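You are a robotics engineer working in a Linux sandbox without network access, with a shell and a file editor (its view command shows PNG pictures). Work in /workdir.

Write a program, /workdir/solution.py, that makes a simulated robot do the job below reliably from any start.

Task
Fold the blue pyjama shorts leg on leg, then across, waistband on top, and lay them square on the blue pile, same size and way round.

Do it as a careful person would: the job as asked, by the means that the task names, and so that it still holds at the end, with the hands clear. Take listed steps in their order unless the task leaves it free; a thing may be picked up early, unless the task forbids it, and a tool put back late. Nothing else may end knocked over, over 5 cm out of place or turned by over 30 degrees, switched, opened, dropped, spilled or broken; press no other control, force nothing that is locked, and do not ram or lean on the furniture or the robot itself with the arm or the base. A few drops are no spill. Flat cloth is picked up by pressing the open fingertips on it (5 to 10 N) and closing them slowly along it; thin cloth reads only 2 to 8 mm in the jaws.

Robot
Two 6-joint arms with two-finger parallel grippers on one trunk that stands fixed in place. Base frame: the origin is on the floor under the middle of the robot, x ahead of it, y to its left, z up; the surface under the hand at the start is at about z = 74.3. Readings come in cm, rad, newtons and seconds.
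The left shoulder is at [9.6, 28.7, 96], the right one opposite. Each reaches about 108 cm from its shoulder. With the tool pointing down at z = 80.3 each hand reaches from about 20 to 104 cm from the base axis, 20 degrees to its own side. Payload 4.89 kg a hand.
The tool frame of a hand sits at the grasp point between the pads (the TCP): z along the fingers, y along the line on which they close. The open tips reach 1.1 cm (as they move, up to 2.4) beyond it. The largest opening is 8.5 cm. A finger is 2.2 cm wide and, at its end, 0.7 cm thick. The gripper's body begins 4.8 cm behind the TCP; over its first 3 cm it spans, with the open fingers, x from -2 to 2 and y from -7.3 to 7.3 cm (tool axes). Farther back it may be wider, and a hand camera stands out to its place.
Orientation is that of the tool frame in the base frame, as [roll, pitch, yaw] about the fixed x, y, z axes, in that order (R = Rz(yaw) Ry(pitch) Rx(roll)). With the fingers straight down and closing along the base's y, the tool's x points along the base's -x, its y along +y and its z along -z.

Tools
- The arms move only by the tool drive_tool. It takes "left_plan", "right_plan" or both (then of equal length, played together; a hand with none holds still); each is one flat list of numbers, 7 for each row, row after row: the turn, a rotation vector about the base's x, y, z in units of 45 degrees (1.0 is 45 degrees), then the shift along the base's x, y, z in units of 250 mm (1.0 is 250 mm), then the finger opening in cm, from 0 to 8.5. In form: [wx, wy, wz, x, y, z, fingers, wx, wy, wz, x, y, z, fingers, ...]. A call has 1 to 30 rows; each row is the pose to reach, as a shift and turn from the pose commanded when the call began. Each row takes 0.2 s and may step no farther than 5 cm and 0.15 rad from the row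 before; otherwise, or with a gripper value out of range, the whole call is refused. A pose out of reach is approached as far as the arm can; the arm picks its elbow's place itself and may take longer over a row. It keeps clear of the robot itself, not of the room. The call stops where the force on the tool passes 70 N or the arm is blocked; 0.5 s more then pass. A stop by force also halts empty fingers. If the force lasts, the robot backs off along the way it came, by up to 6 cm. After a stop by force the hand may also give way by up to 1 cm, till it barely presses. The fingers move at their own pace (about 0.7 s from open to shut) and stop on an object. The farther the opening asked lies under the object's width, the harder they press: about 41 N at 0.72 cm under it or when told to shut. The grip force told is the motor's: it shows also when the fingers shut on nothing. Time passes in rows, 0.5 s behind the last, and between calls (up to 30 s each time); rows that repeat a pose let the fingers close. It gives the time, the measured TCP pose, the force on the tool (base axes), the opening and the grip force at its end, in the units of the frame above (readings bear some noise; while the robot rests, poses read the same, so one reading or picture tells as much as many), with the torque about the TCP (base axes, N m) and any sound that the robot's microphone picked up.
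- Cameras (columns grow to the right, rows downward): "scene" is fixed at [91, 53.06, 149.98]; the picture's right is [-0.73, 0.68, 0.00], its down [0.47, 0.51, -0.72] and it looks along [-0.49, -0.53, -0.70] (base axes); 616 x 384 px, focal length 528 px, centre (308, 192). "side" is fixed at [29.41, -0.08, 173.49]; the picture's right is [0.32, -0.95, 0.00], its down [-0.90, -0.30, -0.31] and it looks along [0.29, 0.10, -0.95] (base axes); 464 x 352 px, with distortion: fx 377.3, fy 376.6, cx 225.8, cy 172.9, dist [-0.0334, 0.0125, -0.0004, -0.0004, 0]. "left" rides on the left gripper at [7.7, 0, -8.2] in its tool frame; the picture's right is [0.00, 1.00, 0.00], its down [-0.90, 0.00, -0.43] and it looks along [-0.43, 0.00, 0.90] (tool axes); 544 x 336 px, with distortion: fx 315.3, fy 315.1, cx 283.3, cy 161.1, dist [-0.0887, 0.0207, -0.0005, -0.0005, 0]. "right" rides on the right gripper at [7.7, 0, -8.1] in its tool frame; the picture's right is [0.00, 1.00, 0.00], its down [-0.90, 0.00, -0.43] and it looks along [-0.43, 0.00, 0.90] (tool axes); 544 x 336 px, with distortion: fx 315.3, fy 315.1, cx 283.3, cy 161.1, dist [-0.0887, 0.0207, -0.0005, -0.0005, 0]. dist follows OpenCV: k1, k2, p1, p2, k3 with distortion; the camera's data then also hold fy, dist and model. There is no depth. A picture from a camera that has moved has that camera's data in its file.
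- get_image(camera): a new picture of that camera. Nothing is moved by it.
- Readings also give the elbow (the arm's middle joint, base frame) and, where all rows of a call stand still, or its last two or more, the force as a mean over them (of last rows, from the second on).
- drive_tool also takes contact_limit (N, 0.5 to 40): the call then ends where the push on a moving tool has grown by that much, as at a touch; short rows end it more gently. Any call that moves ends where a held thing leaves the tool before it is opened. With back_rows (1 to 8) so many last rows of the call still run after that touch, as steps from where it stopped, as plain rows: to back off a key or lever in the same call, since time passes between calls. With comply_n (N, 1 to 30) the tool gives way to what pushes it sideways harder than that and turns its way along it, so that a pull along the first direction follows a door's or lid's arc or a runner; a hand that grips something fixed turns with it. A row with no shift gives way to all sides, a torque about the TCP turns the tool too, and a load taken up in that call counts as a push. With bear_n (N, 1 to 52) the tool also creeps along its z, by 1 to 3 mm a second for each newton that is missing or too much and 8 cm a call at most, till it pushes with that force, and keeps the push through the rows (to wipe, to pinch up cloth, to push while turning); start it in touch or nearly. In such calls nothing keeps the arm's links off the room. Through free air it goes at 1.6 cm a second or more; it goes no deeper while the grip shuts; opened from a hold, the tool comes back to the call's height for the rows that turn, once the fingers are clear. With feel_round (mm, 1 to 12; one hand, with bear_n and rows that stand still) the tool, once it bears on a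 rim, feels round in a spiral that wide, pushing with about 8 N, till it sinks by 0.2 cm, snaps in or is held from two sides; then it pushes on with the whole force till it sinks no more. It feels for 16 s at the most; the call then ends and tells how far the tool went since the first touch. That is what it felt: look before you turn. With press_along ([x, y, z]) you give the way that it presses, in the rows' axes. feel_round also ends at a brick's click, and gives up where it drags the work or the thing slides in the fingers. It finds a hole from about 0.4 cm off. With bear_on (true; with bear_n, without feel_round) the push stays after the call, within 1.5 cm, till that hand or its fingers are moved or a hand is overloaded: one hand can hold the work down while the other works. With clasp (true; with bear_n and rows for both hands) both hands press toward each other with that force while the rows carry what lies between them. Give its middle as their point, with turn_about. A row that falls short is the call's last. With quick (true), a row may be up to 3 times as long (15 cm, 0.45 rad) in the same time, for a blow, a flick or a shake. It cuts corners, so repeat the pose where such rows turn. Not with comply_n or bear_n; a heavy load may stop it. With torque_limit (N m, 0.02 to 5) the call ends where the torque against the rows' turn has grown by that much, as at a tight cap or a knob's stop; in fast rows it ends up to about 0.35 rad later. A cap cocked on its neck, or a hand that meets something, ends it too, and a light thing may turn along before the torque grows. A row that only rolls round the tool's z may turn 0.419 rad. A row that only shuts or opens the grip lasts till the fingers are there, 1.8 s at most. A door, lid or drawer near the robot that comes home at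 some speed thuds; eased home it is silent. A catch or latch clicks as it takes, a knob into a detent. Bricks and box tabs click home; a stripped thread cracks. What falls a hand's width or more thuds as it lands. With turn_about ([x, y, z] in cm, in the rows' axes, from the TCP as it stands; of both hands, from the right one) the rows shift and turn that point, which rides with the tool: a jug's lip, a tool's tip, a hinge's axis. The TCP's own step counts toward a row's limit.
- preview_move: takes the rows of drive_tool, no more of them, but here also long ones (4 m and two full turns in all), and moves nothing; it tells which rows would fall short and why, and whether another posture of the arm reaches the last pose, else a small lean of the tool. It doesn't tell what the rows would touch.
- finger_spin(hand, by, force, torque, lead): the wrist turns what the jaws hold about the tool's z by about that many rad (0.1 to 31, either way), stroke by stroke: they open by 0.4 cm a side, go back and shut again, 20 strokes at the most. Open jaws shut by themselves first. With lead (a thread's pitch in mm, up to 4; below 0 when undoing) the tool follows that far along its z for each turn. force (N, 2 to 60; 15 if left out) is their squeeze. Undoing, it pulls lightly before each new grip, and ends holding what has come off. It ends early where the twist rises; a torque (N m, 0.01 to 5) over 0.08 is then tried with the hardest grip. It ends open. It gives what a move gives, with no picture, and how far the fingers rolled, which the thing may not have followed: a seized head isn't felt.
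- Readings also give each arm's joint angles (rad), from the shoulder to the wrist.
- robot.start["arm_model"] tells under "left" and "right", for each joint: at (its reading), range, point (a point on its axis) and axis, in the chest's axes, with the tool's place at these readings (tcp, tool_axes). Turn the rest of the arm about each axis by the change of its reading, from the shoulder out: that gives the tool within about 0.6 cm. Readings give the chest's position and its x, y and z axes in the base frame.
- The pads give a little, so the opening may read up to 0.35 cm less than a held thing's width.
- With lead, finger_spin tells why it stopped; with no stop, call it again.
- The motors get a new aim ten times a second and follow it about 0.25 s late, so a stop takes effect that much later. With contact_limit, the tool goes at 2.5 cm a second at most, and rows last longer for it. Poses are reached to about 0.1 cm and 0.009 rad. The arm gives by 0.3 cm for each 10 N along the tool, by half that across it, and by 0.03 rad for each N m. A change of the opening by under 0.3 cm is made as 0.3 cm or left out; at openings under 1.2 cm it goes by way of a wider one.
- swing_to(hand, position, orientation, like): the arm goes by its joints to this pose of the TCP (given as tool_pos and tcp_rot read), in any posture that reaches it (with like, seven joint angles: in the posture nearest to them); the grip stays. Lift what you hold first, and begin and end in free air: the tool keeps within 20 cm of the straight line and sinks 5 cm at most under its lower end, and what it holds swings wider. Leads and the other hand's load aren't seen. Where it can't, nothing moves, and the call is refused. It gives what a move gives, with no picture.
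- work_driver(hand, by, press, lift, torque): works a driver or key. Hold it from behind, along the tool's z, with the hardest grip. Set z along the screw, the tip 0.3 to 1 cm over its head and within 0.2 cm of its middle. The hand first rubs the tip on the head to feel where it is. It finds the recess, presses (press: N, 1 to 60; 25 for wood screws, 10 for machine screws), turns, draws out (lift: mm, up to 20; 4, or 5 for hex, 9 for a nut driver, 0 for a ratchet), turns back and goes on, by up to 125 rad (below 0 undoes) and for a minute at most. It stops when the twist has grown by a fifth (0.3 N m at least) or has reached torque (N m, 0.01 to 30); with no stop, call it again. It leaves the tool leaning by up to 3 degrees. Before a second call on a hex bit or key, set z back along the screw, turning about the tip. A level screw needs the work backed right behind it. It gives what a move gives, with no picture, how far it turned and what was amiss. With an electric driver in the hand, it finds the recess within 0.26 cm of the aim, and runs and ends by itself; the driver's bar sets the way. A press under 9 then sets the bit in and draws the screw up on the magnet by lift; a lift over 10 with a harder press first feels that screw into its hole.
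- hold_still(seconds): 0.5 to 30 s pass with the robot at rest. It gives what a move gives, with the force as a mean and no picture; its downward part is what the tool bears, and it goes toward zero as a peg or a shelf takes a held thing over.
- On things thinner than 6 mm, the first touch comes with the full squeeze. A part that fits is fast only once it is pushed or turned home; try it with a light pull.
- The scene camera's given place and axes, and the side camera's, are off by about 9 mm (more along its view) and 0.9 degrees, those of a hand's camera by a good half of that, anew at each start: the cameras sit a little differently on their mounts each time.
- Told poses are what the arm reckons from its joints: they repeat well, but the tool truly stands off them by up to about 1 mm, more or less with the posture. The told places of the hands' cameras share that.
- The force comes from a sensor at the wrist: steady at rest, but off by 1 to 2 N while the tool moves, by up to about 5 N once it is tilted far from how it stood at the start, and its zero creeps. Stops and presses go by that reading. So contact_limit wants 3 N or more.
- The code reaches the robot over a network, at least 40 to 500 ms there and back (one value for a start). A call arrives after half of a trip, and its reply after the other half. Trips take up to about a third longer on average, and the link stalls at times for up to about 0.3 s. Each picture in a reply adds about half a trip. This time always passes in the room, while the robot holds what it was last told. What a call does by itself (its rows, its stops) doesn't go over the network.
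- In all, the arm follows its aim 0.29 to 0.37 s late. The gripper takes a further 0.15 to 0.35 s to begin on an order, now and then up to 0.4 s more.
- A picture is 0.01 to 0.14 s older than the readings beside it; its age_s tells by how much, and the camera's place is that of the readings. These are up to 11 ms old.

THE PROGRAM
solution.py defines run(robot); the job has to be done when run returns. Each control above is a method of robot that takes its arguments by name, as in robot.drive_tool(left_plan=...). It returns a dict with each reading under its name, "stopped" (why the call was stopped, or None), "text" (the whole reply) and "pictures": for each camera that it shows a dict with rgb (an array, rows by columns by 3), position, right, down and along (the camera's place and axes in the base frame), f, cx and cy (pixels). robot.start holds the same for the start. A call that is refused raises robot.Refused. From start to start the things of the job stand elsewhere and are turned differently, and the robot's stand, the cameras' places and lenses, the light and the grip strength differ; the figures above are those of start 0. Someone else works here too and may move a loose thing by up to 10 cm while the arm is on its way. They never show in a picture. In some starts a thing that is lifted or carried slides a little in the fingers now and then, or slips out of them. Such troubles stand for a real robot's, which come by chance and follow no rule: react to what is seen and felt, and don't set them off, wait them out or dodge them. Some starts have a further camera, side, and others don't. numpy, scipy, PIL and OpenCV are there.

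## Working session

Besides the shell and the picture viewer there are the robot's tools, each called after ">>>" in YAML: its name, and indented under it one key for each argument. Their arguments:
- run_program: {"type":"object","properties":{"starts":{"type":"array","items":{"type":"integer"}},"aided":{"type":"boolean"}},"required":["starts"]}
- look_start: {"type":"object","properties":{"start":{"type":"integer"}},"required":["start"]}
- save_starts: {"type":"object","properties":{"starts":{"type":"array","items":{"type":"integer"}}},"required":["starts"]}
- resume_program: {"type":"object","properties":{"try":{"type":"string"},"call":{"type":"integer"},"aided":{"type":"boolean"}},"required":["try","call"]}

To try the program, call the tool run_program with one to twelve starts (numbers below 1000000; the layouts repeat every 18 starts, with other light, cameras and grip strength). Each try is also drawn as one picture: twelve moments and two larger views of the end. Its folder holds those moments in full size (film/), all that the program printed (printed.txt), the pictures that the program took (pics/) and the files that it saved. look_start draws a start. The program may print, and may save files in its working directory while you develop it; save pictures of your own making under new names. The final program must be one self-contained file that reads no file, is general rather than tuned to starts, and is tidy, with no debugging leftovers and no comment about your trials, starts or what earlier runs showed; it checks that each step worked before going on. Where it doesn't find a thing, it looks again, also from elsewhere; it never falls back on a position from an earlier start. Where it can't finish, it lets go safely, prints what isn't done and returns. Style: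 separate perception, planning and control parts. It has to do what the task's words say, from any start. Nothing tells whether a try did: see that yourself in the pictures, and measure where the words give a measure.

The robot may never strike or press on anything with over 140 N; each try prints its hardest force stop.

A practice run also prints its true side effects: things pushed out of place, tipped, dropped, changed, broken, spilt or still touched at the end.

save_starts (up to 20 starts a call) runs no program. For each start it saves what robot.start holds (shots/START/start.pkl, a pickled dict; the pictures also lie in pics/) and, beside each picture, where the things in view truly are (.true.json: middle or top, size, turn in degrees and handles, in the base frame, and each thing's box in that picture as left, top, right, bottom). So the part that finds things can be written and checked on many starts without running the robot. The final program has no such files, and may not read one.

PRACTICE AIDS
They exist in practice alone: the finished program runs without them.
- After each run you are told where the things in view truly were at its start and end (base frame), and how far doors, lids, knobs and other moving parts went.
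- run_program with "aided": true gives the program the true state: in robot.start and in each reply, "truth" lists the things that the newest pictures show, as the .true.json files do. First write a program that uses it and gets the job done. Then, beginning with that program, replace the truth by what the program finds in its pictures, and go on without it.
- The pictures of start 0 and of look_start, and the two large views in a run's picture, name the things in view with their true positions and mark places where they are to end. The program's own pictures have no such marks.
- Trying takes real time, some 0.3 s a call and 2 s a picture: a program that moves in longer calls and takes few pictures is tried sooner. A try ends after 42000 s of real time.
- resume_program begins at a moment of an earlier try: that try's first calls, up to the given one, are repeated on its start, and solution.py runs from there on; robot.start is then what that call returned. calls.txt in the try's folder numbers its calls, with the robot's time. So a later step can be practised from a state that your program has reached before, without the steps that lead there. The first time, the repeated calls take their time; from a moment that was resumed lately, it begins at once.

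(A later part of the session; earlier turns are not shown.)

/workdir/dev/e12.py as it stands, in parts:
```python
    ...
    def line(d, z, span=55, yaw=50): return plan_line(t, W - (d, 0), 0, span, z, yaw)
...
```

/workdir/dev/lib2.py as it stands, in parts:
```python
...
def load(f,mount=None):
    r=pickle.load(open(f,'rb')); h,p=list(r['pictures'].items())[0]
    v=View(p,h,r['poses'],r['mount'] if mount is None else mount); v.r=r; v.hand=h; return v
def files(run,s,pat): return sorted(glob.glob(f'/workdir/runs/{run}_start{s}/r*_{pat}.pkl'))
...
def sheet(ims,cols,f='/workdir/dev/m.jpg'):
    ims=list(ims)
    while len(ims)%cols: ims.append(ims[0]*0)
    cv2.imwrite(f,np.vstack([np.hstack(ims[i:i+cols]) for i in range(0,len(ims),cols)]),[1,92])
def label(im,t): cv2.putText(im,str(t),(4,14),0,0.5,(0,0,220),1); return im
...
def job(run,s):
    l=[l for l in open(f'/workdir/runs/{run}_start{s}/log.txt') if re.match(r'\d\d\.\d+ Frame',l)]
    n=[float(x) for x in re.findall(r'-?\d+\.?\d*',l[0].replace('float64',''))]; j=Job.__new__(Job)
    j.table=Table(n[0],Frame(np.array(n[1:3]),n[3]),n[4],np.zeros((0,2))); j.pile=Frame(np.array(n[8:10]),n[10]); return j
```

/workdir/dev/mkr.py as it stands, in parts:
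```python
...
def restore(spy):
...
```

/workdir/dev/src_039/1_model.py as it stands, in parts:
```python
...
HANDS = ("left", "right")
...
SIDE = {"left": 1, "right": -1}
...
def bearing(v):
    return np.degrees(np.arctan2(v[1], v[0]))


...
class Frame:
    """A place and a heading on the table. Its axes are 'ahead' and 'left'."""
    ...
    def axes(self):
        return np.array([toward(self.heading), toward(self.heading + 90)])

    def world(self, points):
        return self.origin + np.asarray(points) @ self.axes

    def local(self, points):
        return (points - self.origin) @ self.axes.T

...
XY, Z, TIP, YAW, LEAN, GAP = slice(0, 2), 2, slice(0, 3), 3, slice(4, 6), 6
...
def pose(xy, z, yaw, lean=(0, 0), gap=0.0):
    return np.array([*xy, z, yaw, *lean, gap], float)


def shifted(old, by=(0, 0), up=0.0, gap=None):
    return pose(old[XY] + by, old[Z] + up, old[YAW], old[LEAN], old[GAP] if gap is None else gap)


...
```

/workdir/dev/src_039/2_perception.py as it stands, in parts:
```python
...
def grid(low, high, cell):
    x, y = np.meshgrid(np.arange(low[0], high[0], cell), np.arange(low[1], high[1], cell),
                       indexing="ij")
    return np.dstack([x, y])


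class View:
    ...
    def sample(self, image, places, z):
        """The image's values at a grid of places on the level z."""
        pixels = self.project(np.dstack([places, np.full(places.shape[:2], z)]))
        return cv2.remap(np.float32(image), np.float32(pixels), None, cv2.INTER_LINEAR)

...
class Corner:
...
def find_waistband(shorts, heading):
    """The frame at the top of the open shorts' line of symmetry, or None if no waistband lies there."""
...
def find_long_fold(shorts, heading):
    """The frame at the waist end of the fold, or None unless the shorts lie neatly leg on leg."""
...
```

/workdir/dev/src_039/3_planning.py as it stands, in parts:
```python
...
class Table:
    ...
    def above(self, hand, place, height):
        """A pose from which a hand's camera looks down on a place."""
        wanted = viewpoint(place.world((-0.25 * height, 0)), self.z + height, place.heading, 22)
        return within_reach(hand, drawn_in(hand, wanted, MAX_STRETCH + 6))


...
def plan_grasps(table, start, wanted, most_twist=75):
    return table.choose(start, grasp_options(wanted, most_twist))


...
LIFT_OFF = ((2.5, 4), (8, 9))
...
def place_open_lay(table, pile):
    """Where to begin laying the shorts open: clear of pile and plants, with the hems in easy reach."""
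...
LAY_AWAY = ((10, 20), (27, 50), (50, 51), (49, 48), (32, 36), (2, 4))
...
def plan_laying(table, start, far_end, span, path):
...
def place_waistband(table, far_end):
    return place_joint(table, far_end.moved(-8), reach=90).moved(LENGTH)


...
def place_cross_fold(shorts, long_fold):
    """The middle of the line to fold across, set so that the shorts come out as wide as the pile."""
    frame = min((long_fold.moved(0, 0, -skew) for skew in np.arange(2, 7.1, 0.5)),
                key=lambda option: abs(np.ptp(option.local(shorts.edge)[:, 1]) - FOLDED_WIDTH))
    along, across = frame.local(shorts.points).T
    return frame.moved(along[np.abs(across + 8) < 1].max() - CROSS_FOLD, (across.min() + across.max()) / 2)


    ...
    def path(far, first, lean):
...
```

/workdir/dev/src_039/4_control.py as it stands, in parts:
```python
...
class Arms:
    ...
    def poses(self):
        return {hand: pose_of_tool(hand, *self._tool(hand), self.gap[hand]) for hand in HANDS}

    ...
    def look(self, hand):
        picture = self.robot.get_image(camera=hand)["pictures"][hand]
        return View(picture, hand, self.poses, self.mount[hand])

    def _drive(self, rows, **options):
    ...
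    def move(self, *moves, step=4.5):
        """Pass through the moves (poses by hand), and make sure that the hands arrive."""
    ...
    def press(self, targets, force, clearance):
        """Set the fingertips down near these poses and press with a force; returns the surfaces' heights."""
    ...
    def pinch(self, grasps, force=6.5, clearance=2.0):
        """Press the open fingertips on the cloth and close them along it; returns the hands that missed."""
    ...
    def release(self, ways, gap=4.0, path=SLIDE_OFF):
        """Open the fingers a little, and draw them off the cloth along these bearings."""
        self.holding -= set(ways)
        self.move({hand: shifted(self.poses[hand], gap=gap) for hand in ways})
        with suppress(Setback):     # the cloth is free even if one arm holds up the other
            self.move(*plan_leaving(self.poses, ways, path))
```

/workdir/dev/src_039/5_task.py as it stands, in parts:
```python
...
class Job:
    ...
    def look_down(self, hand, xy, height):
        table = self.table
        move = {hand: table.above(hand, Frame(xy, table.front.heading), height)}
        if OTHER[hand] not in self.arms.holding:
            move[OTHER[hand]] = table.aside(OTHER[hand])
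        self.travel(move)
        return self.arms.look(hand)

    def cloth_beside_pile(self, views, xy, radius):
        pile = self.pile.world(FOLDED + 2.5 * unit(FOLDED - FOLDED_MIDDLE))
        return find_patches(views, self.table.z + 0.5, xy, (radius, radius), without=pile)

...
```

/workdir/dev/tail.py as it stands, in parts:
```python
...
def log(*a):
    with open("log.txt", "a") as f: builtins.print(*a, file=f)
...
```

View /workdir/dev/m.jpg

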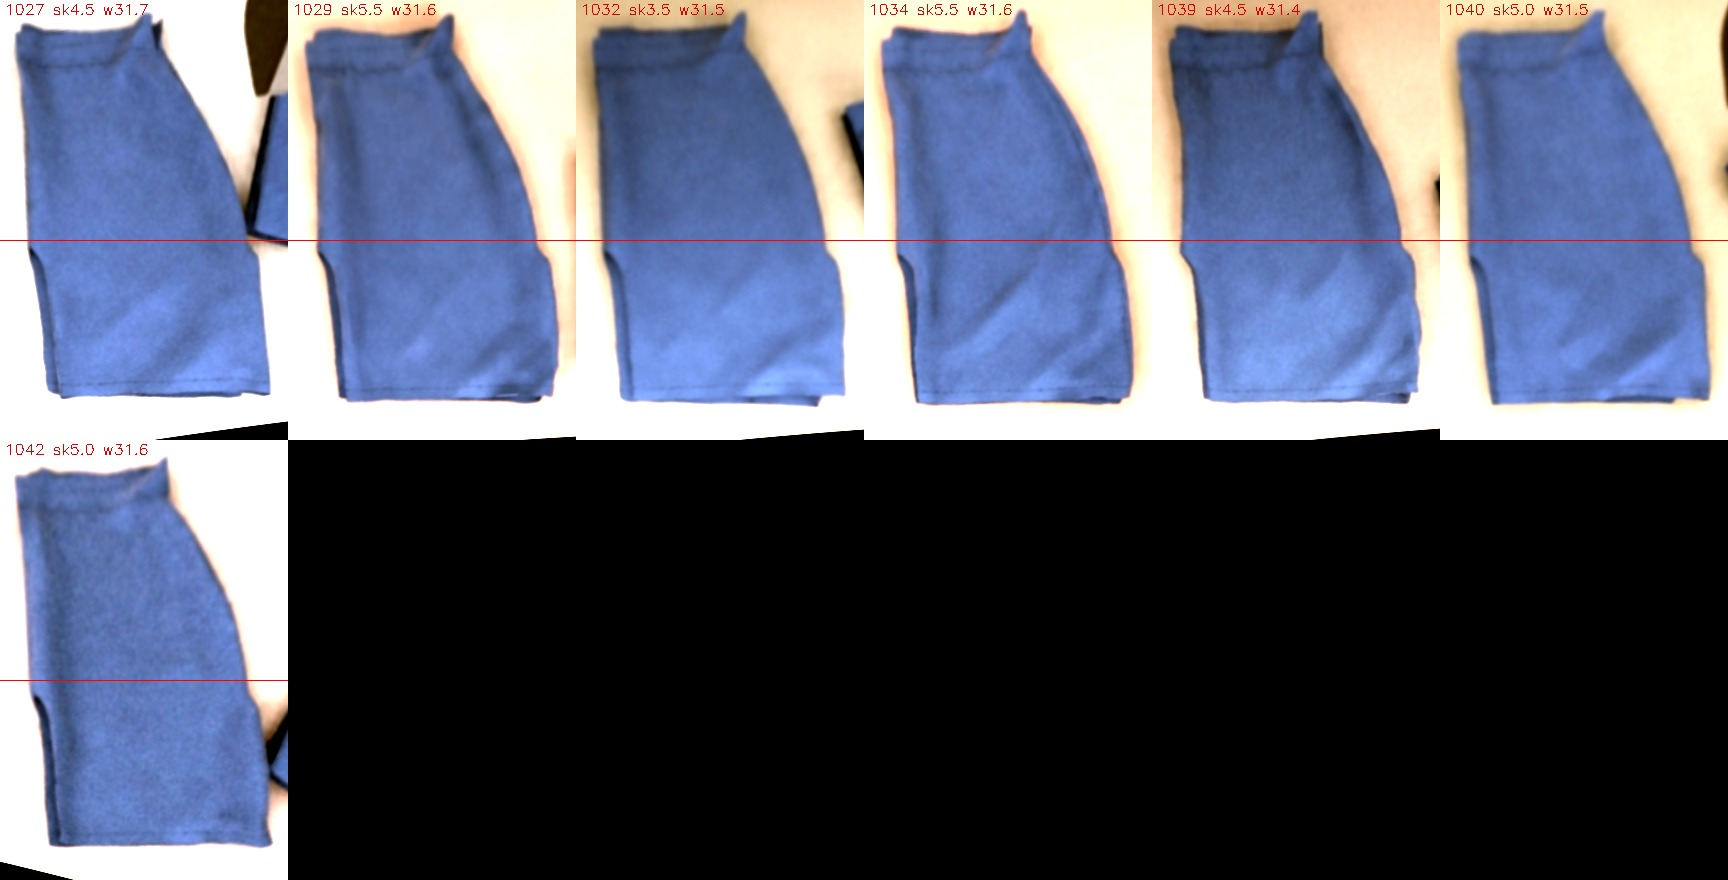

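```bash
cd /workdir/dev; cat mkr.py; grep -n "" ../runs/039_start1034/log.txt | sed -n '66,110p' | cut -c1-250
```

```text
# mkr.py run start exp.py ['extra code'] -> solution.py that restores the survey of that try (for resume_program)
from lib2 import *
run,s=sys.argv[1:3]; d=f'/workdir/runs/{run}_start{s}'
l=[l for l in open(d+'/log.txt') if re.match(r'\d\d\.\d+ Frame',l)]
n=[float(x) for x in re.findall(r'-?\d+\.?\d*',l[0].replace('float64',''))]
m={h:pickle.load(open(sorted(glob.glob(d+f'/r*_{h}_*.pkl'))[-1],'rb'))['mount'].tolist() for h in HANDS}
j=job(run,s); v=load(files(run,s,'left_open')[0]); w=find_waistband(j.cloth_beside_pile([v],v.eye[:2],70)[0],j.table.front.heading)
src=''.join(open(f).read() for f in sorted(glob.glob('/workdir/dev/src/[1-5]*.py')))
open('/workdir/solution.py','w').write(src+open('/workdir/dev/tail.py').read()+f'STATE={(n,m)}\nWAIST=Frame(np.array({w.origin.tolist()}),{float(w.heading)})\n'+'''
def restore(spy):
    j = spy.job = Job(spy); a = j.arms; n, m = STATE
    if "left_tool_pos" not in a.reading: a.reading = spy.r.hold_still(seconds=0.5)
    j.table = Table(n[0], Frame(np.array(n[1:3]), n[3]), n[4], np.array([n[6:8] + 8 * toward(q) for q in range(0, 360, 20)])); j.pile = Frame(np.array(n[8:10]), n[10])
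    j.near = place_workspace(j.table); j.seen_at = j.near.world((22, 0)); j.hangs = 1
    log(j.table.z, j.table.front, j.table.depth, len(j.table.plants), j.table.plants.mean(0), j.pile)
    for h in HANDS:
        a.mount[h] = np.array(m[h]); w = a.thickness(h); a.gap[h] = 0.0 if w < 1.3 else min(w, OPEN)
        if EMPTY < w < 1.3: a.holding.add(h)
    return j
'''+open('/workdir/dev/'+sys.argv[3]).read()+'\n'.join(sys.argv[4:])+'\n')
66:82 t=148 legs:do/new/first/new/lay_down/see/look_down/travel/move n=12 | l [ 56.06  12.66 127.59] F[-0.1 -0.5 -1.1] w8.51 g0.1 | r [ 64.64 -40.03 102.41] F[-0.1  0.2 -0.3] w8.51 g0.1 
67:84 t=150 legs:do/new/first/new/lay_down/see/look_down/travel/move n=4 | l [ 70.12  12.76 127.62] F[-0.6  0.2 -0.2] w8.51 g0.2 | r [ 64.59 -40.01 102.34] F[-0.7  0.  -0.2] w8.51 g0.0 
68:86 t=152 legs:do/new/first/new/lay_down/see/look_down/travel/move n=6 | l [ 50.22  24.68 127.57] F[-0.5 -1.  -0.3] w8.51 g0.0 | r [ 64.63 -40.   102.3 ] F[-0.1  0.3 -0.3] w8.51 g0.0 
69:88 t=153 wide:do/new/first/new/spread_by_waistband/let_go/move n=1 | l [ 50.22  24.6  128.56] F[ 0.5 -0.8 -0.8] w8.51 g0.0 | r [ 64.66 -40.02 103.28] F[-0.1  0.4 -0.8] w8.51 g0.1 
70:89 t=154 wide:do/new/first/new/spread_by_waistband/let_go/travel/move n=3 | l [ 49.87  24.72 128.48] F[ 0.1 -0.2 -0.2] w8.51 g0.0 | r [ 64.4  -40.08 103.22] F[-0.9 -0.7 -0.4] w8.51 g0.1 
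71:90 t=156 wide:do/new/first/new/spread_by_waistband/let_go/travel/move n=7 | l [ 49.17  36.9  102.42] F[-0.2 -0.6 -0.8] w8.51 g0.1 | r [ 64.56 -40.01 102.41] F[0.1 0.  0.1] w8.51 g0.1 
72:91 t=159 wide:do/new/first/new/spread_by_waistband/find_shorts/see/look_down/travel/move n=8 | l [ 61.3   13.11 120.58] F[-0.5 -0.1 -0.3] w8.51 g0.0 | r [ 64.71 -39.95 102.35] F[-0.5  0.2 -0.2] w8.51 g0.1 
73:93 t=160 wide:do/new/first/new/spread_by_waistband/find_shorts/see/look_down/travel/move n=4 | l [ 75.16  13.33 120.47] F[ 1.   0.  -0.9] w8.51 g0.0 | r [ 64.66 -40.1  102.28] F[ 0.  -0.1 -0.3] w8.51 g0.1 
74:95 t=163 wide:do/new/first/new/spread_by_waistband/find_shorts/see/look_down/travel/move n=6 | l [ 55.27  25.11 120.74] F[ 0.  -0.9 -0.8] w8.51 g0.0 | r [ 64.57 -39.97 102.38] F[-0.1  0.1  0. ] w8.51 g0.1 
75:97 t=166 wide:do/new/first/new/spread_by_waistband/find_shorts/see/look_down/travel/move n=6 | l [ 55.24   1.34 120.54] F[ 0.4 -0.6 -1.2] w8.51 g0.1 | r [ 64.67 -40.02 102.32] F[ 0.1 -0.1  0. ] w8.51 g0.2 
76:# pick 1894 W
77:99 t=172 wide:do/new/first/new/spread_by_waistband/take/move n=20 | l [86.5  31.95 87.47] F[ 0.4  0.1 -1.6] w8.51 g0.1 | r [88.08 -0.48 87.58] F[ 0.  -0.8 -0.7] w8.51 g0.0 
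78:take {'left': Corner(tip=array([87.75, 33.48]), inward=np.float64(-134.39069455045762), angle=111.79043202774731), 'right': Corner(tip=array([89.27, -1.33]), inward=np.float64(142.19726430669033), angle=115.86479857089982)}
79:102 t=174 wide:do/new/first/new/spread_by_waistband/take/pinch/press/move n=3 | l [86.23 31.88 78.49] F[ 0.2 -0.3 -0.4] w5.04 g0.0 | r [87.21  0.1  78.8 ] F[-0.2 -0.9 -0.2] w5.04 g0.0 
80:103 t=175 wide:do/new/first/new/spread_by_waistband/take/pinch/press/move n=4 | l [86.25 31.88 76.56] F[0.1 0.1 1.4] w5.04 g0.4 | r [87.22  0.26 76.64] F[-0.2 -0.4  2. ] w5.04 g0.0 
81:104 t=176 wide:do/new/first/new/spread_by_waistband/take/pinch/press/move n=1 | l [86.23 31.89 76.51] F[-0.3  0.   3.2] w5.04 g0.1 | r [87.21  0.26 76.63] F[-0.5 -0.5  3.5] w5.04 g0.5 
82:105 t=177 wide:do/new/first/new/spread_by_waistband/take/pinch/press/move n=1 | l [86.22 31.91 76.5 ] F[-0.4 -0.3  4.7] w5.04 g0.8 | r [87.22  0.26 76.6 ] F[-0.6 -0.9  5.2] w5.04 g0.6 
83:106 t=180 wide:do/new/first/new/spread_by_waistband/take/pinch n=6 | l [86.19 31.86 76.82] F[-0.2 -0.6  4. ] w1.43 g2.2 | r [87.21  0.32 76.98] F[-0.3 -0.5  2.8] w1.61 g0.6 
84:107 t=182 wide:do/new/first/new/spread_by_waistband/take/pinch n=1 | l [86.25 31.76 76.88] F[-0.5 -3.   3.4] w0.35 g74.1 | r [87.19  0.4  76.97] F[-0.1  1.9  3. ] w0.35 g73.9 
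85:span 31.61279799494882
86:108 t=188 legs:do/new/first/new/spread_by_waistband/new/lay_down/move n=26 | l [ 42.82  27.71 127.  ] F[ 0.5 -0.9 -1.8] w0.35 g73.6 | r [ 44.75  -3.31 127.08] F[ 0.1 -0.5 -2. ] w0.33 g73.2 
87:109 t=194 legs:do/new/first/new/spread_by_waistband/new/lay_down/move n=25 | l [87.44 30.29 80.49] F[-0.6 -0.6 -0.7] w0.35 g73.4 | r [89.38 -0.47 80.44] F[-1.3 -0.4 -0.3] w0.33 g73.9 
88:110 t=195 legs:do/new/first/new/spread_by_waistband/new/lay_down/release/move n=1 | l [87.54 30.22 80.29] F[ 0.6  0.2 -0.9] w4.07 g0.1 | r [89.41 -0.47 80.26] F[-1.2 -1.1 -0.2] w4.05 g0.1 
89:111 t=197 legs:do/new/first/new/spread_by_waistband/new/lay_down/release/move n=5 | l [87.7  33.39 89.48] F[-0.2 -0.2 -0.2] w4.07 g0.0 | r [90.1  -3.65 89.42] F[-0.6 -0.3 -0.3] w4.05 g0.1 
90:112 t=201 legs:do/new/first/new/spread_by_waistband/new/lay_down/see/look_down/travel/move n=19 | l [ 48.28  12.19 127.56] F[ 0.9 -0.6 -1.2] w8.51 g0.0 | r [ 64.55 -40.07 102.26] F[0.1 0.3 0. ] w8.47 g0.1 
91:114 t=204 legs:do/new/first/new/spread_by_waistband/new/lay_down/see/look_down/travel/move n=4 | l [ 62.16  12.1  127.67] F[ 0.4 -0.5 -1.2] w8.51 g0.0 | r [ 64.66 -39.97 102.36] F[-0.3 -0.2 -0.1] w8.47 g0.0 
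92:# legs 1830 -46 10.2
93:# legs 1830 -46 10.2
94:# tips 0.4 13.4 [ 7. 33.]
95:116 t=208 join:do/new/close_legs/move n=13 | l [48.44 27.45 89.05] F[-0.6  0.3 -0.2] w1.52 g0.1 | r [50.43 -4.24 89.2 ] F[-0.9  1.3  0.6] w1.52 g0.0 
96:117 t=210 join:do/new/close_legs/press/move n=4 | l [48.89 21.62 79.16] F[-0.7  0.2 -0.6] w1.52 g0.1 | r [49.91  1.79 79.02] F[-0.2  1.4  0.5] w1.52 g0.0 
97:118 t=211 join:do/new/close_legs/press/move n=3 | l [48.84 21.62 77.14] F[-0.9  0.6 -0.6] w1.52 g0.0 | r [49.91  1.78 77.24] F[-0.4  1.4  1.2] w1.52 g0.1 
98:119 t=212 join:do/new/close_legs/press/move n=1 | l [48.84 21.61 77.03] F[-1.8  0.2  1.8] w1.52 g0.0 | r [49.91  1.8  77.17] F[-0.6  1.7  2.8] w1.52 g0.2 
99:120 t=213 join:do/new/close_legs/press/move n=1 | l [48.83 21.61 77.01] F[-1.8  0.1  2.8] w1.52 g0.2 | r [49.91  1.79 77.16] F[-0.6  2.   3.3] w1.52 g0.1 
100:121 t=214 join:do/new/close_legs/press/move n=1 | r [49.92  1.8  77.13] F[-0.7  1.8  5.3] w1.52 g0.1 
101:122 t=216 join:do/new/close_legs/move n=6 | l [48.97 16.46 77.  ] F[-2.   2.2  4. ] w1.52 g0.0 | r [49.79  6.88 77.14] F[-0.3 -0.3  4.9] w1.56 g0.1 
102:123 t=216 join:do/new/close_legs/release/move n=1 | l [48.97 16.45 77.  ] F[-2.2  2.1  3.8] w1.52 g0.1 | r [49.8   6.93 77.15] F[-0.3 -0.1  3.7] w1.56 g0.1 
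103:124 t=218 join:do/new/close_legs/release/move n=5 | l [47.83 23.63 86.08] F[ 0.  -0.7 -1. ] w1.52 g0.0 | r [49.81 -0.44 86.18] F[-0.5  0.5 -0.4] w1.52 g0.1 
104:125 t=222 join:do/new/close_legs/see/look_down/travel/move n=13 | l [ 55.28  11.98 127.54] F[ 0.7 -0.8 -1.3] w8.51 g0.1 | r [ 64.66 -39.93 102.29] F[0.  0.1 0.2] w8.51 g0.0 
105:# legs 1866 -45 2.4
106:# tips -0.2 3.4 [ 8. 33.]
107:# halving left 8 0
108:127 t=226 halve:do/new/fold_leg_on_leg/move n=13 | l [87.85 14.74 87.51] F[ 0.1 -0.4 -0.9] w8.51 g0.1 | r [50.75 12.17 87.46] F[ 0.2 -0.3 -0.6] w8.51 g0.1 
109:128 t=227 halve:do/new/fold_leg_on_leg/take_line/pinch/press/move n=3 | l [87.81 14.63 77.53] F[ 0.2 -1.  -0.8] w8.51 g0.1 | r [50.75 12.09 77.55] F[ 0.1 -0.4 -0.1] w8.51 g0.1 
110:129 t=229 halve:do/new/fold_leg_on_leg/take_line/pinch/press/move n=3 | l [87.87 14.68 75.63] F[ 0.6 -0.3  0.6] w8.51 g0.2 | r [50.76 12.12 75.61] F[ 0.1 -0.1  1.3] w8.51 g0.6 
```

```bash
cd /workdir/dev; python - <<'EOF'
s=open('mkr.py').read()
s=s.replace("j=job(run,s); v=load(files(run,s,'left_open')[0]); w=find_waistband(j.cloth_beside_pile([v],v.eye[:2],70)[0],j.table.front.heading)\n","")
s=s.replace("WAIST=Frame(np.array({w.origin.tolist()}),{float(w.heading)})\\n","").replace("j.hangs = 1","j.layings = 1")
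open('mkr.py','w').write(s)
EOF
cat > e20.py <<'EOF'
def closeups(j, spots):
    j.arms.move({h: j.table.above(h, Frame(spots[h], j.near.heading), 24) for h in HANDS})
    for h in HANDS: j.arms.look(h)
def go(spy):
    j = restore(spy); arms, table = j.arms, j.table; spy.tag = "x"
    corners = {'left': Corner(np.array([87.75, 33.48]), -134.4, 111), 'right': Corner(np.array([89.27, -1.33]), 142.2, 115)}
    head = bearing(corners['left'].tip - corners['right'].tip) - 90
    wanted = {h: pose(Frame(c.tip, head).world((-DOWN_BY, -SIDE[h] * IN_BY)), table.z + 0.15, head + SIDE[h] * TURN, gap=G) for h, c in corners.items()}
    hover, grasps = plan_grasps(table, arms.poses, wanted, 15)
    arms.move(hover); arms.pinch(grasps)
    far_end = place_waistband(table, place_open_lay(table, j.pile)); span = arms.span; log("span", span)
    arms.move(*plan_laying(table, arms.poses, far_end, span - SLACK, LAY_AWAY), step=3.5)
    if UNPINCH:
        down = {h: pose(p[XY] + far_end.axes[0] * 1.5, table.z + 0.4, p[YAW], grasps[h][LEAN]) for h, p in arms.poses.items()}
        arms.press(down, 4, 2)
        arms.holding.clear()
        rows = {h: np.array([shifted(p, gap=g) for g in np.linspace(1.6, 5.5, 5)]) for h, p in arms.poses.items()}
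        for r in rows.values(): r[::2, YAW] += 0.8
        arms._drive(rows)
        arms.release({h: far_end.heading + 90 * SIDE[h] for h in HANDS}, gap=5.5, path=LIFT_OFF)
    else:
        arms.release({h: far_end.heading + 90 * SIDE[h] for h in HANDS})
    closeups(j, {h: far_end.world((-2, 16 * SIDE[h])) for h in HANDS})
    j.look_down("left", far_end.world((-22, 0)), 62)
DOWN_BY, IN_BY, TURN, G, SLACK, UNPINCH = 1.6, 1.5, 42, 5, 0.8, False
EOF
python mkr.py 039 1034 e20.py 'DOWN_BY, IN_BY, TURN, G = 1.8, 2.6, 0, 4.5'
```

```text
(no output)
```

>>> resume_program:
  try: "039_start1034"
  call: 98
  aided: true

```text
start 1034: the program ran to its end; ended at 203 s after 16 calls; force stops 0; side effects: none; picture: runs/040_start1034/film.png
truly, at the start (base frame, cm): blue pyjama shorts middle [60.2, 6.2, 76.7], its own corners (two of the hem, then the upper outer ends) [[61.1, 14.2, 74.2], [66.0, -2.7, 74.2], [59.5, 7.1, 76.2], [62.2, 8.8, 76.9]], the middle of its top edge [62.5, 14.1, 76.5], 21% lying open; folded pyjama shorts middle [76.3, -35.8, 76.5], turned -78.0 degrees; folded pyjama shorts middle [74.4, -36.0, 74.9], turned -80.0 degrees
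truly, at the end (base frame, cm): blue pyjama shorts middle [69.1, 12.9, 74.9], its own corners (two of the hem, then the upper outer ends) [[44.6, 35.3, 74.2], [51.1, -8.9, 74.4], [93.1, -2.6, 75.0], [90.8, 31.9, 74.9]], the middle of its top edge [92.7, 14.5, 74.5], 79% lying open; folded pyjama shorts middle [76.3, -35.8, 76.5], turned -78.0 degrees; folded pyjama shorts middle [74.4, -36.0, 74.9], turned -80.0 degrees
```

```bash
cd /workdir/dev; cat > xv.py <<'EOF'
# xv.py run:start,... : raw pictures tagged x, one row per try
from lib2 import *
rows=[]
for part in sys.argv[1:]:
    run,s=part.split(':'); row=[]
    for f in files(run,s,'*_x'):
        v=load(f); im=v.rgb/np.median(v.rgb[v.cloth>0],0); im=(1+(im-1)*1.6)*(.35,.45,.7)
        row.append(label(np.ascontiguousarray(np.clip(im*255,0,255).astype(np.uint8)[...,::-1]),part+' '+os.path.basename(f)[1:6]))
    rows.append(row)
n=max(map(len,rows)); sheet([im for r in rows for im in r+[r[0]*0]*(n-len(r))],min(n,3))
EOF
python xv.py 040:1034; ls ../runs | tail -3
```

```text
039_start1042
039_start1043
040_start1034
```

View /workdir/dev/m.jpg

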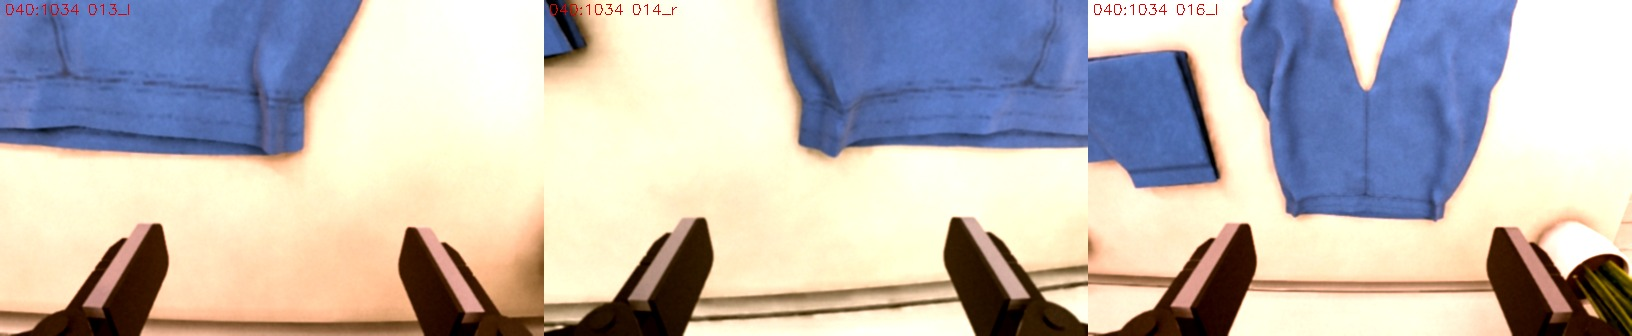

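```bash
cd /workdir/dev; python mkr.py 039 1034 e20.py 'DOWN_BY, IN_BY, TURN, G, UNPINCH = 1.8, 2.6, 0, 4.5, True'
```

```text
(no output)
```

>>> resume_program:
  try: "039_start1034"
  call: 98
  aided: true

```text
start 1034: the program ran to its end; ended at 210 s after 22 calls; force stops 0; side effects: none; picture: runs/041_start1034/film.png
truly, at the start (base frame, cm): blue pyjama shorts middle [60.2, 6.2, 76.7], its own corners (two of the hem, then the upper outer ends) [[61.1, 14.2, 74.2], [66.0, -2.7, 74.2], [59.5, 7.1, 76.2], [62.2, 8.8, 76.9]], the middle of its top edge [62.5, 14.1, 76.5], 21% lying open; folded pyjama shorts middle [76.3, -35.8, 76.5], turned -78.0 degrees; folded pyjama shorts middle [74.4, -36.0, 74.9], turned -80.0 degrees
truly, at the end (base frame, cm): blue pyjama shorts middle [70.5, 13.8, 74.9], its own corners (two of the hem, then the upper outer ends) [[46.1, 35.8, 74.2], [52.3, -9.3, 74.5], [94.2, -2.6, 75.2], [91.5, 32.3, 74.7]], the middle of its top edge [93.4, 14.8, 74.5], 74% lying open; folded pyjama shorts middle [76.3, -35.8, 76.5], turned -78.0 degrees; folded pyjama shorts middle [74.4, -36.0, 74.9], turned -80.0 degrees
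```

```bash
cd /workdir/dev; python mkr.py 039 1034 e20.py 'UNPINCH = True'
```

```text
(no output)
```

>>> resume_program:
  try: "039_start1034"
  call: 98
  aided: true

```text
start 1034: the program ran to its end; ended at 200 s after 11 calls; force stops 0; side effects: pyjama shorts is still touched; picture: runs/042_start1034/film.png
truly, at the start (base frame, cm): blue pyjama shorts middle [60.2, 6.2, 76.7], its own corners (two of the hem, then the upper outer ends) [[61.1, 14.2, 74.2], [66.0, -2.7, 74.2], [59.5, 7.1, 76.2], [62.2, 8.8, 76.9]], the middle of its top edge [62.5, 14.1, 76.5], 21% lying open; folded pyjama shorts middle [76.3, -35.8, 76.5], turned -78.0 degrees; folded pyjama shorts middle [74.4, -36.0, 74.9], turned -80.0 degrees
truly, at the end (base frame, cm): blue pyjama shorts middle [70.4, 13.5, 75.2], its own corners (two of the hem, then the upper outer ends) [[51.5, 33.8, 74.3], [54.9, -11.8, 75.4], [93.5, -2.0, 78.4], [91.7, 32.0, 77.7]], the middle of its top edge [92.3, 15.1, 75.7], 68% lying open; snake plant middle [94.9, 63.4, 99.1], turned -72.0 degrees; folded pyjama shorts middle [76.3, -35.8, 76.5], turned -78.0 degrees; folded pyjama shorts middle [74.4, -36.0, 74.9], turned -80.0 degrees
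Setback('a hand did not arrive ')
```

```bash
cd /workdir/dev; python xv.py 040:1034 041:1034 042:1034; cut -c1-220 ../runs/041_start1034/log.txt
```

```text
74.25698882721835 Frame(origin=array([ 42.8 , -22.02]), heading=5.5) 71.50628831707408 18 [96.1  65.32] Frame(origin=array([ 86.17, -17.79]), heading=11.760780711695737)
1 t=170 x:move n=12 | l [86.06 30.67 87.51] F[-0.1 -0.3 -0.3] w8.51 g0.1 | r [87.17  1.22 87.66] F[-0.5 -0.6 -0.1] w8.51 g0.1 
2 t=172 x:pinch/press/move n=3 | l [86.08 30.9  78.66] F[-0.5 -0.3 -0.5] w4.51 g0.0 | r [86.96  1.11 78.74] F[-0.2 -0.6  0.1] w4.51 g0.2 
3 t=174 x:pinch/press/move n=3 | l [86.14 30.8  76.64] F[-1.3  0.1  4. ] w4.55 g1.0 | r [87.02  1.18 76.78] F[-0.9 -0.3  2.5] w4.51 g0.0 
4 t=175 x:pinch/press/move n=1 | l [86.13 30.81 76.64] F[-0.8 -0.1  3.5] w4.55 g1.0 | r [87.    1.18 76.74] F[-0.5 -0.6  3.9] w4.51 g0.1 
5 t=176 x:pinch/press/move n=1 | l [86.14 30.81 76.62] F[-1.3 -0.2  4.9] w4.55 g1.0 | r [87.01  1.19 76.73] F[-0.5 -0.6  5.3] w4.51 g0.0 
6 t=178 x:pinch n=6 | l [86.12 30.76 76.89] F[ 0.8 -0.8  3.9] w1.61 g1.1 | r [86.96  1.19 76.98] F[-0.7 -0.4  4.1] w1.56 g2.3 
7 t=180 x:pinch n=1 | l [86.12 30.56 76.9 ] F[ 0.  -6.9  3.7] w0.44 g74.0 | r [86.9   1.4  77.02] F[-0.4  6.   3.4] w0.44 g73.3 
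span 29.11660015468888
8 t=186 x:move n=26 | l [ 42.9   26.47 126.99] F[ 1.4 -2.  -1.5] w0.44 g73.6 | r [ 44.68  -2.14 126.96] F[-0.7  1.3 -1.6] w0.44 g73.5 
9 t=192 x:move n=25 | l [87.5  29.12 80.46] F[ 0.1 -1.2 -0.9] w0.44 g73.3 | r [89.33  0.71 80.48] F[-1.8  0.  -0.3] w0.44 g73.6 
10 t=194 x:press/move n=9 | l [90.08 29.3  79.05] F[ 0.  -1.5 -0.7] w0.44 g73.6 | r [91.4   0.85 79.03] F[-0.6  0.4  0.1] w0.44 g73.6 
11 t=196 x:press/move n=7 | l [90.02 29.3  77.04] F[ 0.2 -0.4  0.4] w0.44 g73.5 | r [91.41  0.84 77.04] F[0.3 0.3 2.6] w0.44 g73.8 
12 t=197 x:press/move n=1 | l [90.01 29.29 76.99] F[ 0.1 -0.5  1. ] w0.44 g74.1 | r [91.4   0.85 77.03] F[0.5 0.  3.1] w0.44 g73.6 
13 t=198 x:press/move n=1 | l [90.02 29.28 76.93] F[-0.1 -0.9  2.6] w0.44 g72.8 
14 t=199 x:press/move n=1 | r [91.4   0.85 77.01] F[0.2 0.  4. ] w0.44 g73.0 
15 t=202 x: n=5 | l [89.97 29.31 76.51] F[ 0.  -0.3  1.9] w5.52 g0.4 | r [91.5   0.92 76.6 ] F[-1.  -1.2  2.8] w5.48 g0.1 
16 t=202 x:release/move n=1 | l [89.96 29.3  76.51] F[ 0.1 -0.3  1.8] w5.52 g0.1 | r [91.49  0.92 76.6 ] F[-1.1 -1.3  2.5] w5.48 g0.0 
17 t=204 x:release/move n=5 | l [88.88 37.28 85.39] F[ 0.1 -0.2 -0.7] w5.52 g0.0 | r [91.91 -7.34 85.44] F[-0.9 -0.2  0.1] w5.48 g0.1 
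18 t=205 x:closeups/move n=3 | l [89.74 31.1  89.51] F[-0.1 -0.6 -1.5] w8.47 g0.1 | r [88.54 -2.23 89.53] F[-0.4 -0.6 -0.3] w8.51 g0.1 
21 t=210 x:look_down/travel/move n=12 | l [ 61.25  13.02 127.52] F[ 0.1 -0.9 -0.7] w8.47 g0.0 | r [ 64.8  -39.95 102.3 ] F[-0.3 -0.2 -0.1] w8.51 g0.1 
real 252.8200705051422Traceback (most recent call last):
  File "/workdir/dev/xv.py", line 10, in <module>
    n=max(map(len,rows)); sheet([im for r in rows for im in r+[r[0]*0]*(n-len(r))],min(n,3))
                                                               ~^^^
IndexError: list index out of range
```

View /workdir/dev/m.jpg

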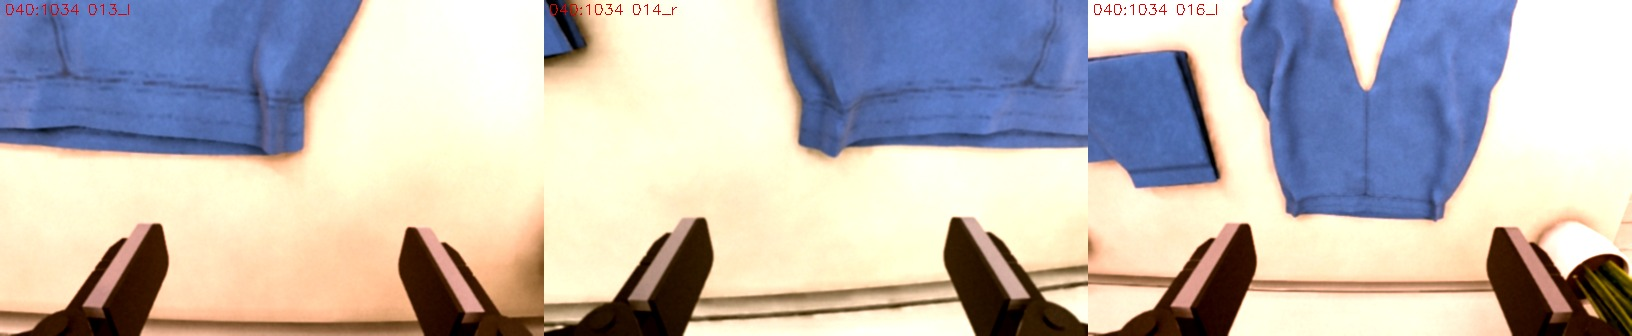

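```bash
cd /workdir/dev; python xv.py 040:1034 041:1034; tail -22 ../runs/042_start1034/log.txt | cut -c1-200 | head -5; tail -3 ../runs/042_start1034/text.txt | cut -c1-400
```

```text
6 t=179 x:pinch n=6 | l [86.28 31.87 76.84] F[ 0.7 -0.9  2.8] w1.43 g1.3 | r [87.34  0.35 76.94] F[ 0.1 -0.1  3.6] w2.16 g2.6 
7 t=184 x:pinch n=1 | l [86.27 31.89 76.83] F[ 0.8 -2.8  3.6] w0.64 g8.6 | r [87.34  0.52 77.17] F[0.1 3.8 5.9] w0.44 g25.1 
span 31.633362674063864
8 t=190 x:move n=26 | l [ 42.91  27.56 127.05] F[ 0.8 -1.2 -1.6] w0.44 g73.6 | r [ 44.77  -3.37 126.88] F[-0.9 -0.4 -1.8] w0.4 g23.0 
9 t=196 x:move n=25 | l [87.42 30.33 80.46] F[-0.4 -0.4 -0.8] w0.44 g73.3 | r [89.31 -0.51 80.4 ] F[-1.  -0.6 -0.7] w0.4 g23.1 
right joints allow a turn about the tool's z of: [1.92, -4.014]
chest position: [-0.0, -0.01, 95.99]
chest axes: [[1.0, 0.0, 0.0], [0.0, 1.0, 0.0], [0.0, 0.0, 1.0]]
```

View /workdir/dev/m.jpg

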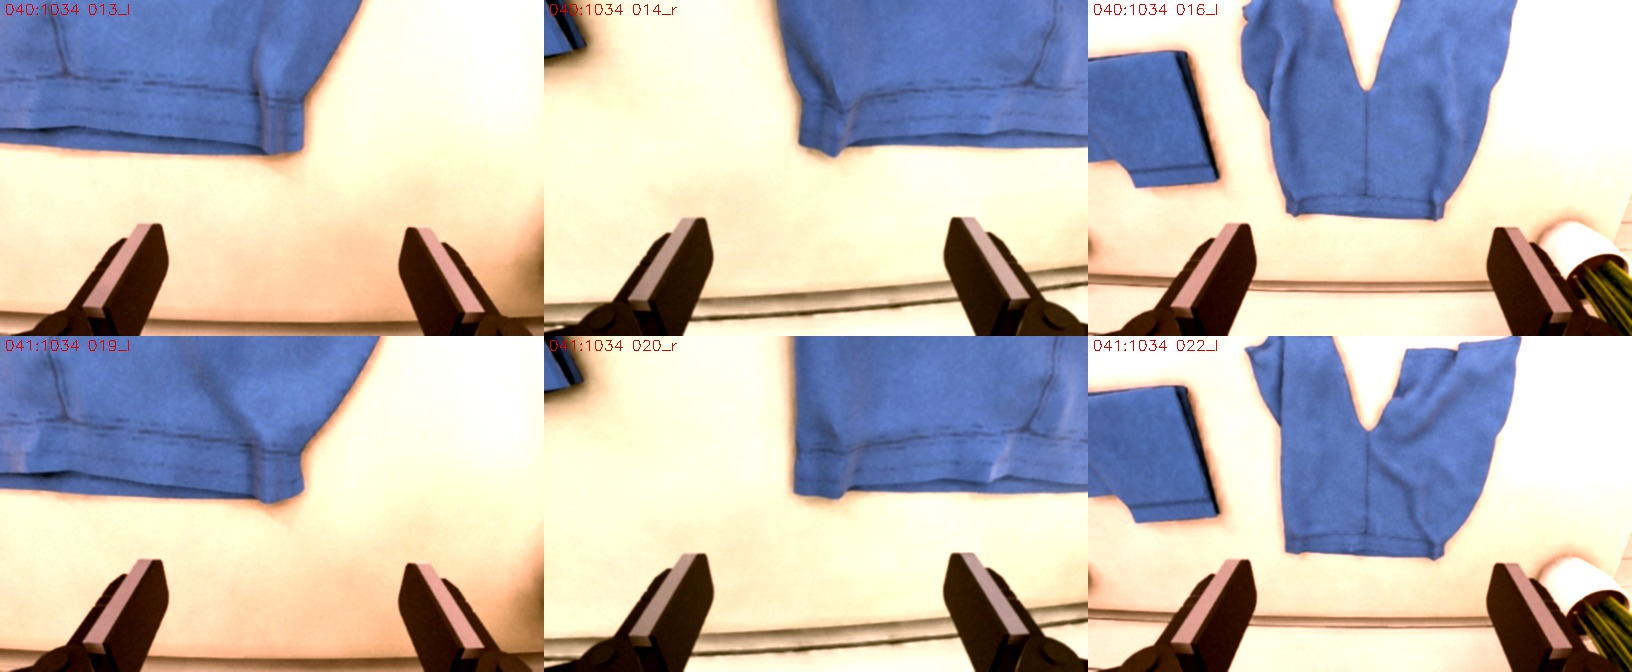

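```bash
cd /workdir/dev; cat > hv.py <<'EOF'
# hv.py run starts cols: halved shorts in the cross-fold frame, and the end in the pile's frame
from lib2 import *
log=lambda *a:None
import lib2; lib2.log=log
run,starts=sys.argv[1],sys.argv[2].split(','); cols=int(sys.argv[3])
if starts==['all']: starts=sorted((d.split('start')[1] for d in glob.glob(f'/workdir/runs/{run}_*')),key=lambda x:int(x.split('_')[0]))
ims=[]; cell=0.125
def group(F):
    N=[int(os.path.basename(f)[1:4]) for f in F]; k=len(F)-1
    while k and N[k]-N[k-1]<=3: k-=1
    return F[k:]
def shade(V,P,z):
    num=0; den=1e-9
    for v in V:
        w=(v.sample(v.clear,P,z)>.99)[...,None]*(1e3 if v is V[0] else 1); num=num+w*v.sample(v.rgb,P,z)/np.median(v.rgb[v.cloth>0],0); den=den+w
    return np.ascontiguousarray(np.clip((1+(num/den-1)*1.8)*(.35,.45,.7)*255,0,255).astype(np.uint8)[::-1,::-1,::-1])
if __name__=='__main__':
  for s in starts:
    F=files(run,s,'left_halve')
    if not F: continue
    j=job(run,s); V=[load(f) for f in group(F)]; p=j.cloth_beside_pile(V,V[0].eye[:2],70)[0]
    h=[float(l.split()[3]) for l in open(f'/workdir/runs/{run}_start{s}/log.txt') if l.startswith('# halving')][-1]+j.table.front.heading
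    lf=find_long_fold(p,h)
    if not lf: continue
    f=place_cross_fold(p,lf); hi=np.array((30,18)); P=f.world(grid((-25,-18),hi,cell))
    o=shade(V,P,j.table.z+.6); cv2.line(o,(0,240),(288,240),(0,0,255),1)
    ims.append(label(o,f'{s} sk{lf.heading-f.heading:.1f} w{np.ptp(f.local(p.edge)[:,1]):.1f} t{j.pile.heading-f.heading:.0f}'))
  sheet(ims,cols)
EOF
python hv.py 039 1026,1030,1031,1038,1043,1034 6; for s in 1030 1031 1034; do grep -E "cross:" ../runs/039_start$s/log.txt | tail -6 | cut -c1-230 | sed 's#do/new/fold_on_to_pile/##'; done
```

```text
154 t=272 cross:take_line/pinch n=6 | l [76.87 26.75 76.86] F[ 1.8 -0.1  8.3] w1.68 g6.0 | r [86.72  5.81 76.81] F[-1.5  2.   4.9] w1.57 g2.6 
155 t=277 cross:take_line/pinch n=1 | l [76.83 26.7  76.88] F[ 0.4 -1.3 10.3] w0.66 g79.1 | r [86.75  5.79 76.83] F[0.4 2.5 4.4] w0.73 g18.3 
156 t=284 cross:move n=29 | l [ 93.41 -13.96 104.82] F[ 1.1 -0.6 -4.2] w0.59 g73.3 | r [ 99.81 -36.03 105.58] F[-1.3  4.7 -1.6] w0.63 g11.1 
157 t=289 cross:move n=20 | l [ 67.23 -21.22  80.85] F[ 1.1  0.8 -1.4] w0.59 g73.3 | r [ 72.95 -43.16  80.72] F[0.8 4.2 2.5] w0.63 g13.4 
158 t=291 cross:release/move n=1 | l [ 67.23 -21.22  80.83] F[-0.3  2.  -1.3] w2.52 g0.1 | r [ 72.95 -43.16  80.67] F[ 0.1  1.1 -0.6] w2.45 g0.1 
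159 t=293 cross:release/move n=7 | l [ 65.29 -21.43  90.22] F[-1.2  0.9 -1. ] w2.52 g0.1 | r [ 70.71 -43.35  90.07] F[ 0.1  0.3 -1.5] w2.45 g0.1 
152 t=285 cross:take_line/pinch n=6 | l [69.79 18.17 76.29] F[ 1.5 -0.8  8.1] w2.0 g5.5 | r [72.48 -3.39 76.39] F[0.8 1.1 5. ] w1.89 g3.8 
153 t=286 cross:take_line/pinch n=1 | l [69.78 18.05 76.4 ] F[ 0.3 -1.  10.3] w1.04 g23.4 | r [72.49 -3.39 76.42] F[1.7 1.9 5.9] w0.83 g22.9 
154 t=292 cross:move n=25 | l [ 80.52 -18.19 104.92] F[-0.6 -2.9 -2.4] w0.72 g17.6 | r [ 84.76 -40.07 104.94] F[ 0.2  4.  -1.8] w0.72 g20.4 
155 t=297 cross:move n=20 | l [ 53.42 -23.32  80.08] F[ 0.9 -1.1  0.6] w0.77 g17.8 | r [ 57.56 -45.14  80.29] F[4.1 2.  4.4] w0.8 g23.2 
156 t=300 cross:release/move n=1 | l [ 53.43 -23.31  79.98] F[-1.2 -0.8 -0.2] w2.48 g0.0 | r [ 57.61 -45.13  80.26] F[ 0.9  0.8 -0.7] w2.48 g0.0 
157 t=302 cross:release/move n=7 | l [ 51.51 -23.34  89.4 ] F[ 0.   0.1 -0.7] w2.48 g0.0 | r [ 55.23 -45.01  89.5 ] F[ 0.4  0.1 -0.7] w2.48 g0.1 
151 t=276 cross:take_line/pinch n=6 | l [67.24 15.44 77.08] F[ 0.6 -0.3  5.8] w1.61 g4.4 | r [70.78 -5.77 77.07] F[-2.  -1.2  7.7] w1.52 g6.4 
152 t=278 cross:take_line/pinch n=1 | l [67.32 15.44 77.37] F[ 1.4  0.1 10.9] w0.77 g59.8 | r [70.79 -5.82 77.26] F[-2.5  1.1 11.4] w0.77 g69.7 
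153 t=285 cross:move n=29 | l [ 88.75 -20.   104.94] F[ 1.3 -5.6 -0.6] w0.64 g50.9 | r [ 93.63 -41.8  105.48] F[-3.4  5.3 -1.1] w0.64 g61.3 
154 t=290 cross:move n=20 | l [ 62.32 -25.92  80.97] F[ 1.8 -3.9  1. ] w0.64 g50.6 | r [ 66.63 -47.7   80.9 ] F[-0.6  3.6  0.1] w0.64 g60.7 
155 t=292 cross:release/move n=1 | l [ 62.25 -25.85  80.71] F[ 0.5 -0.4 -1.2] w2.44 g0.4 | r [ 66.65 -47.69  80.92] F[-1.5 -0.5 -0.4] w2.55 g0.2 
156 t=294 cross:release/move n=7 | l [ 60.28 -25.94  90.16] F[-0.1 -0.6 -1.5] w2.44 g0.0 | r [ 64.28 -47.81  90.17] F[-0.3 -1.2 -0.5] w2.55 g0.1 
```

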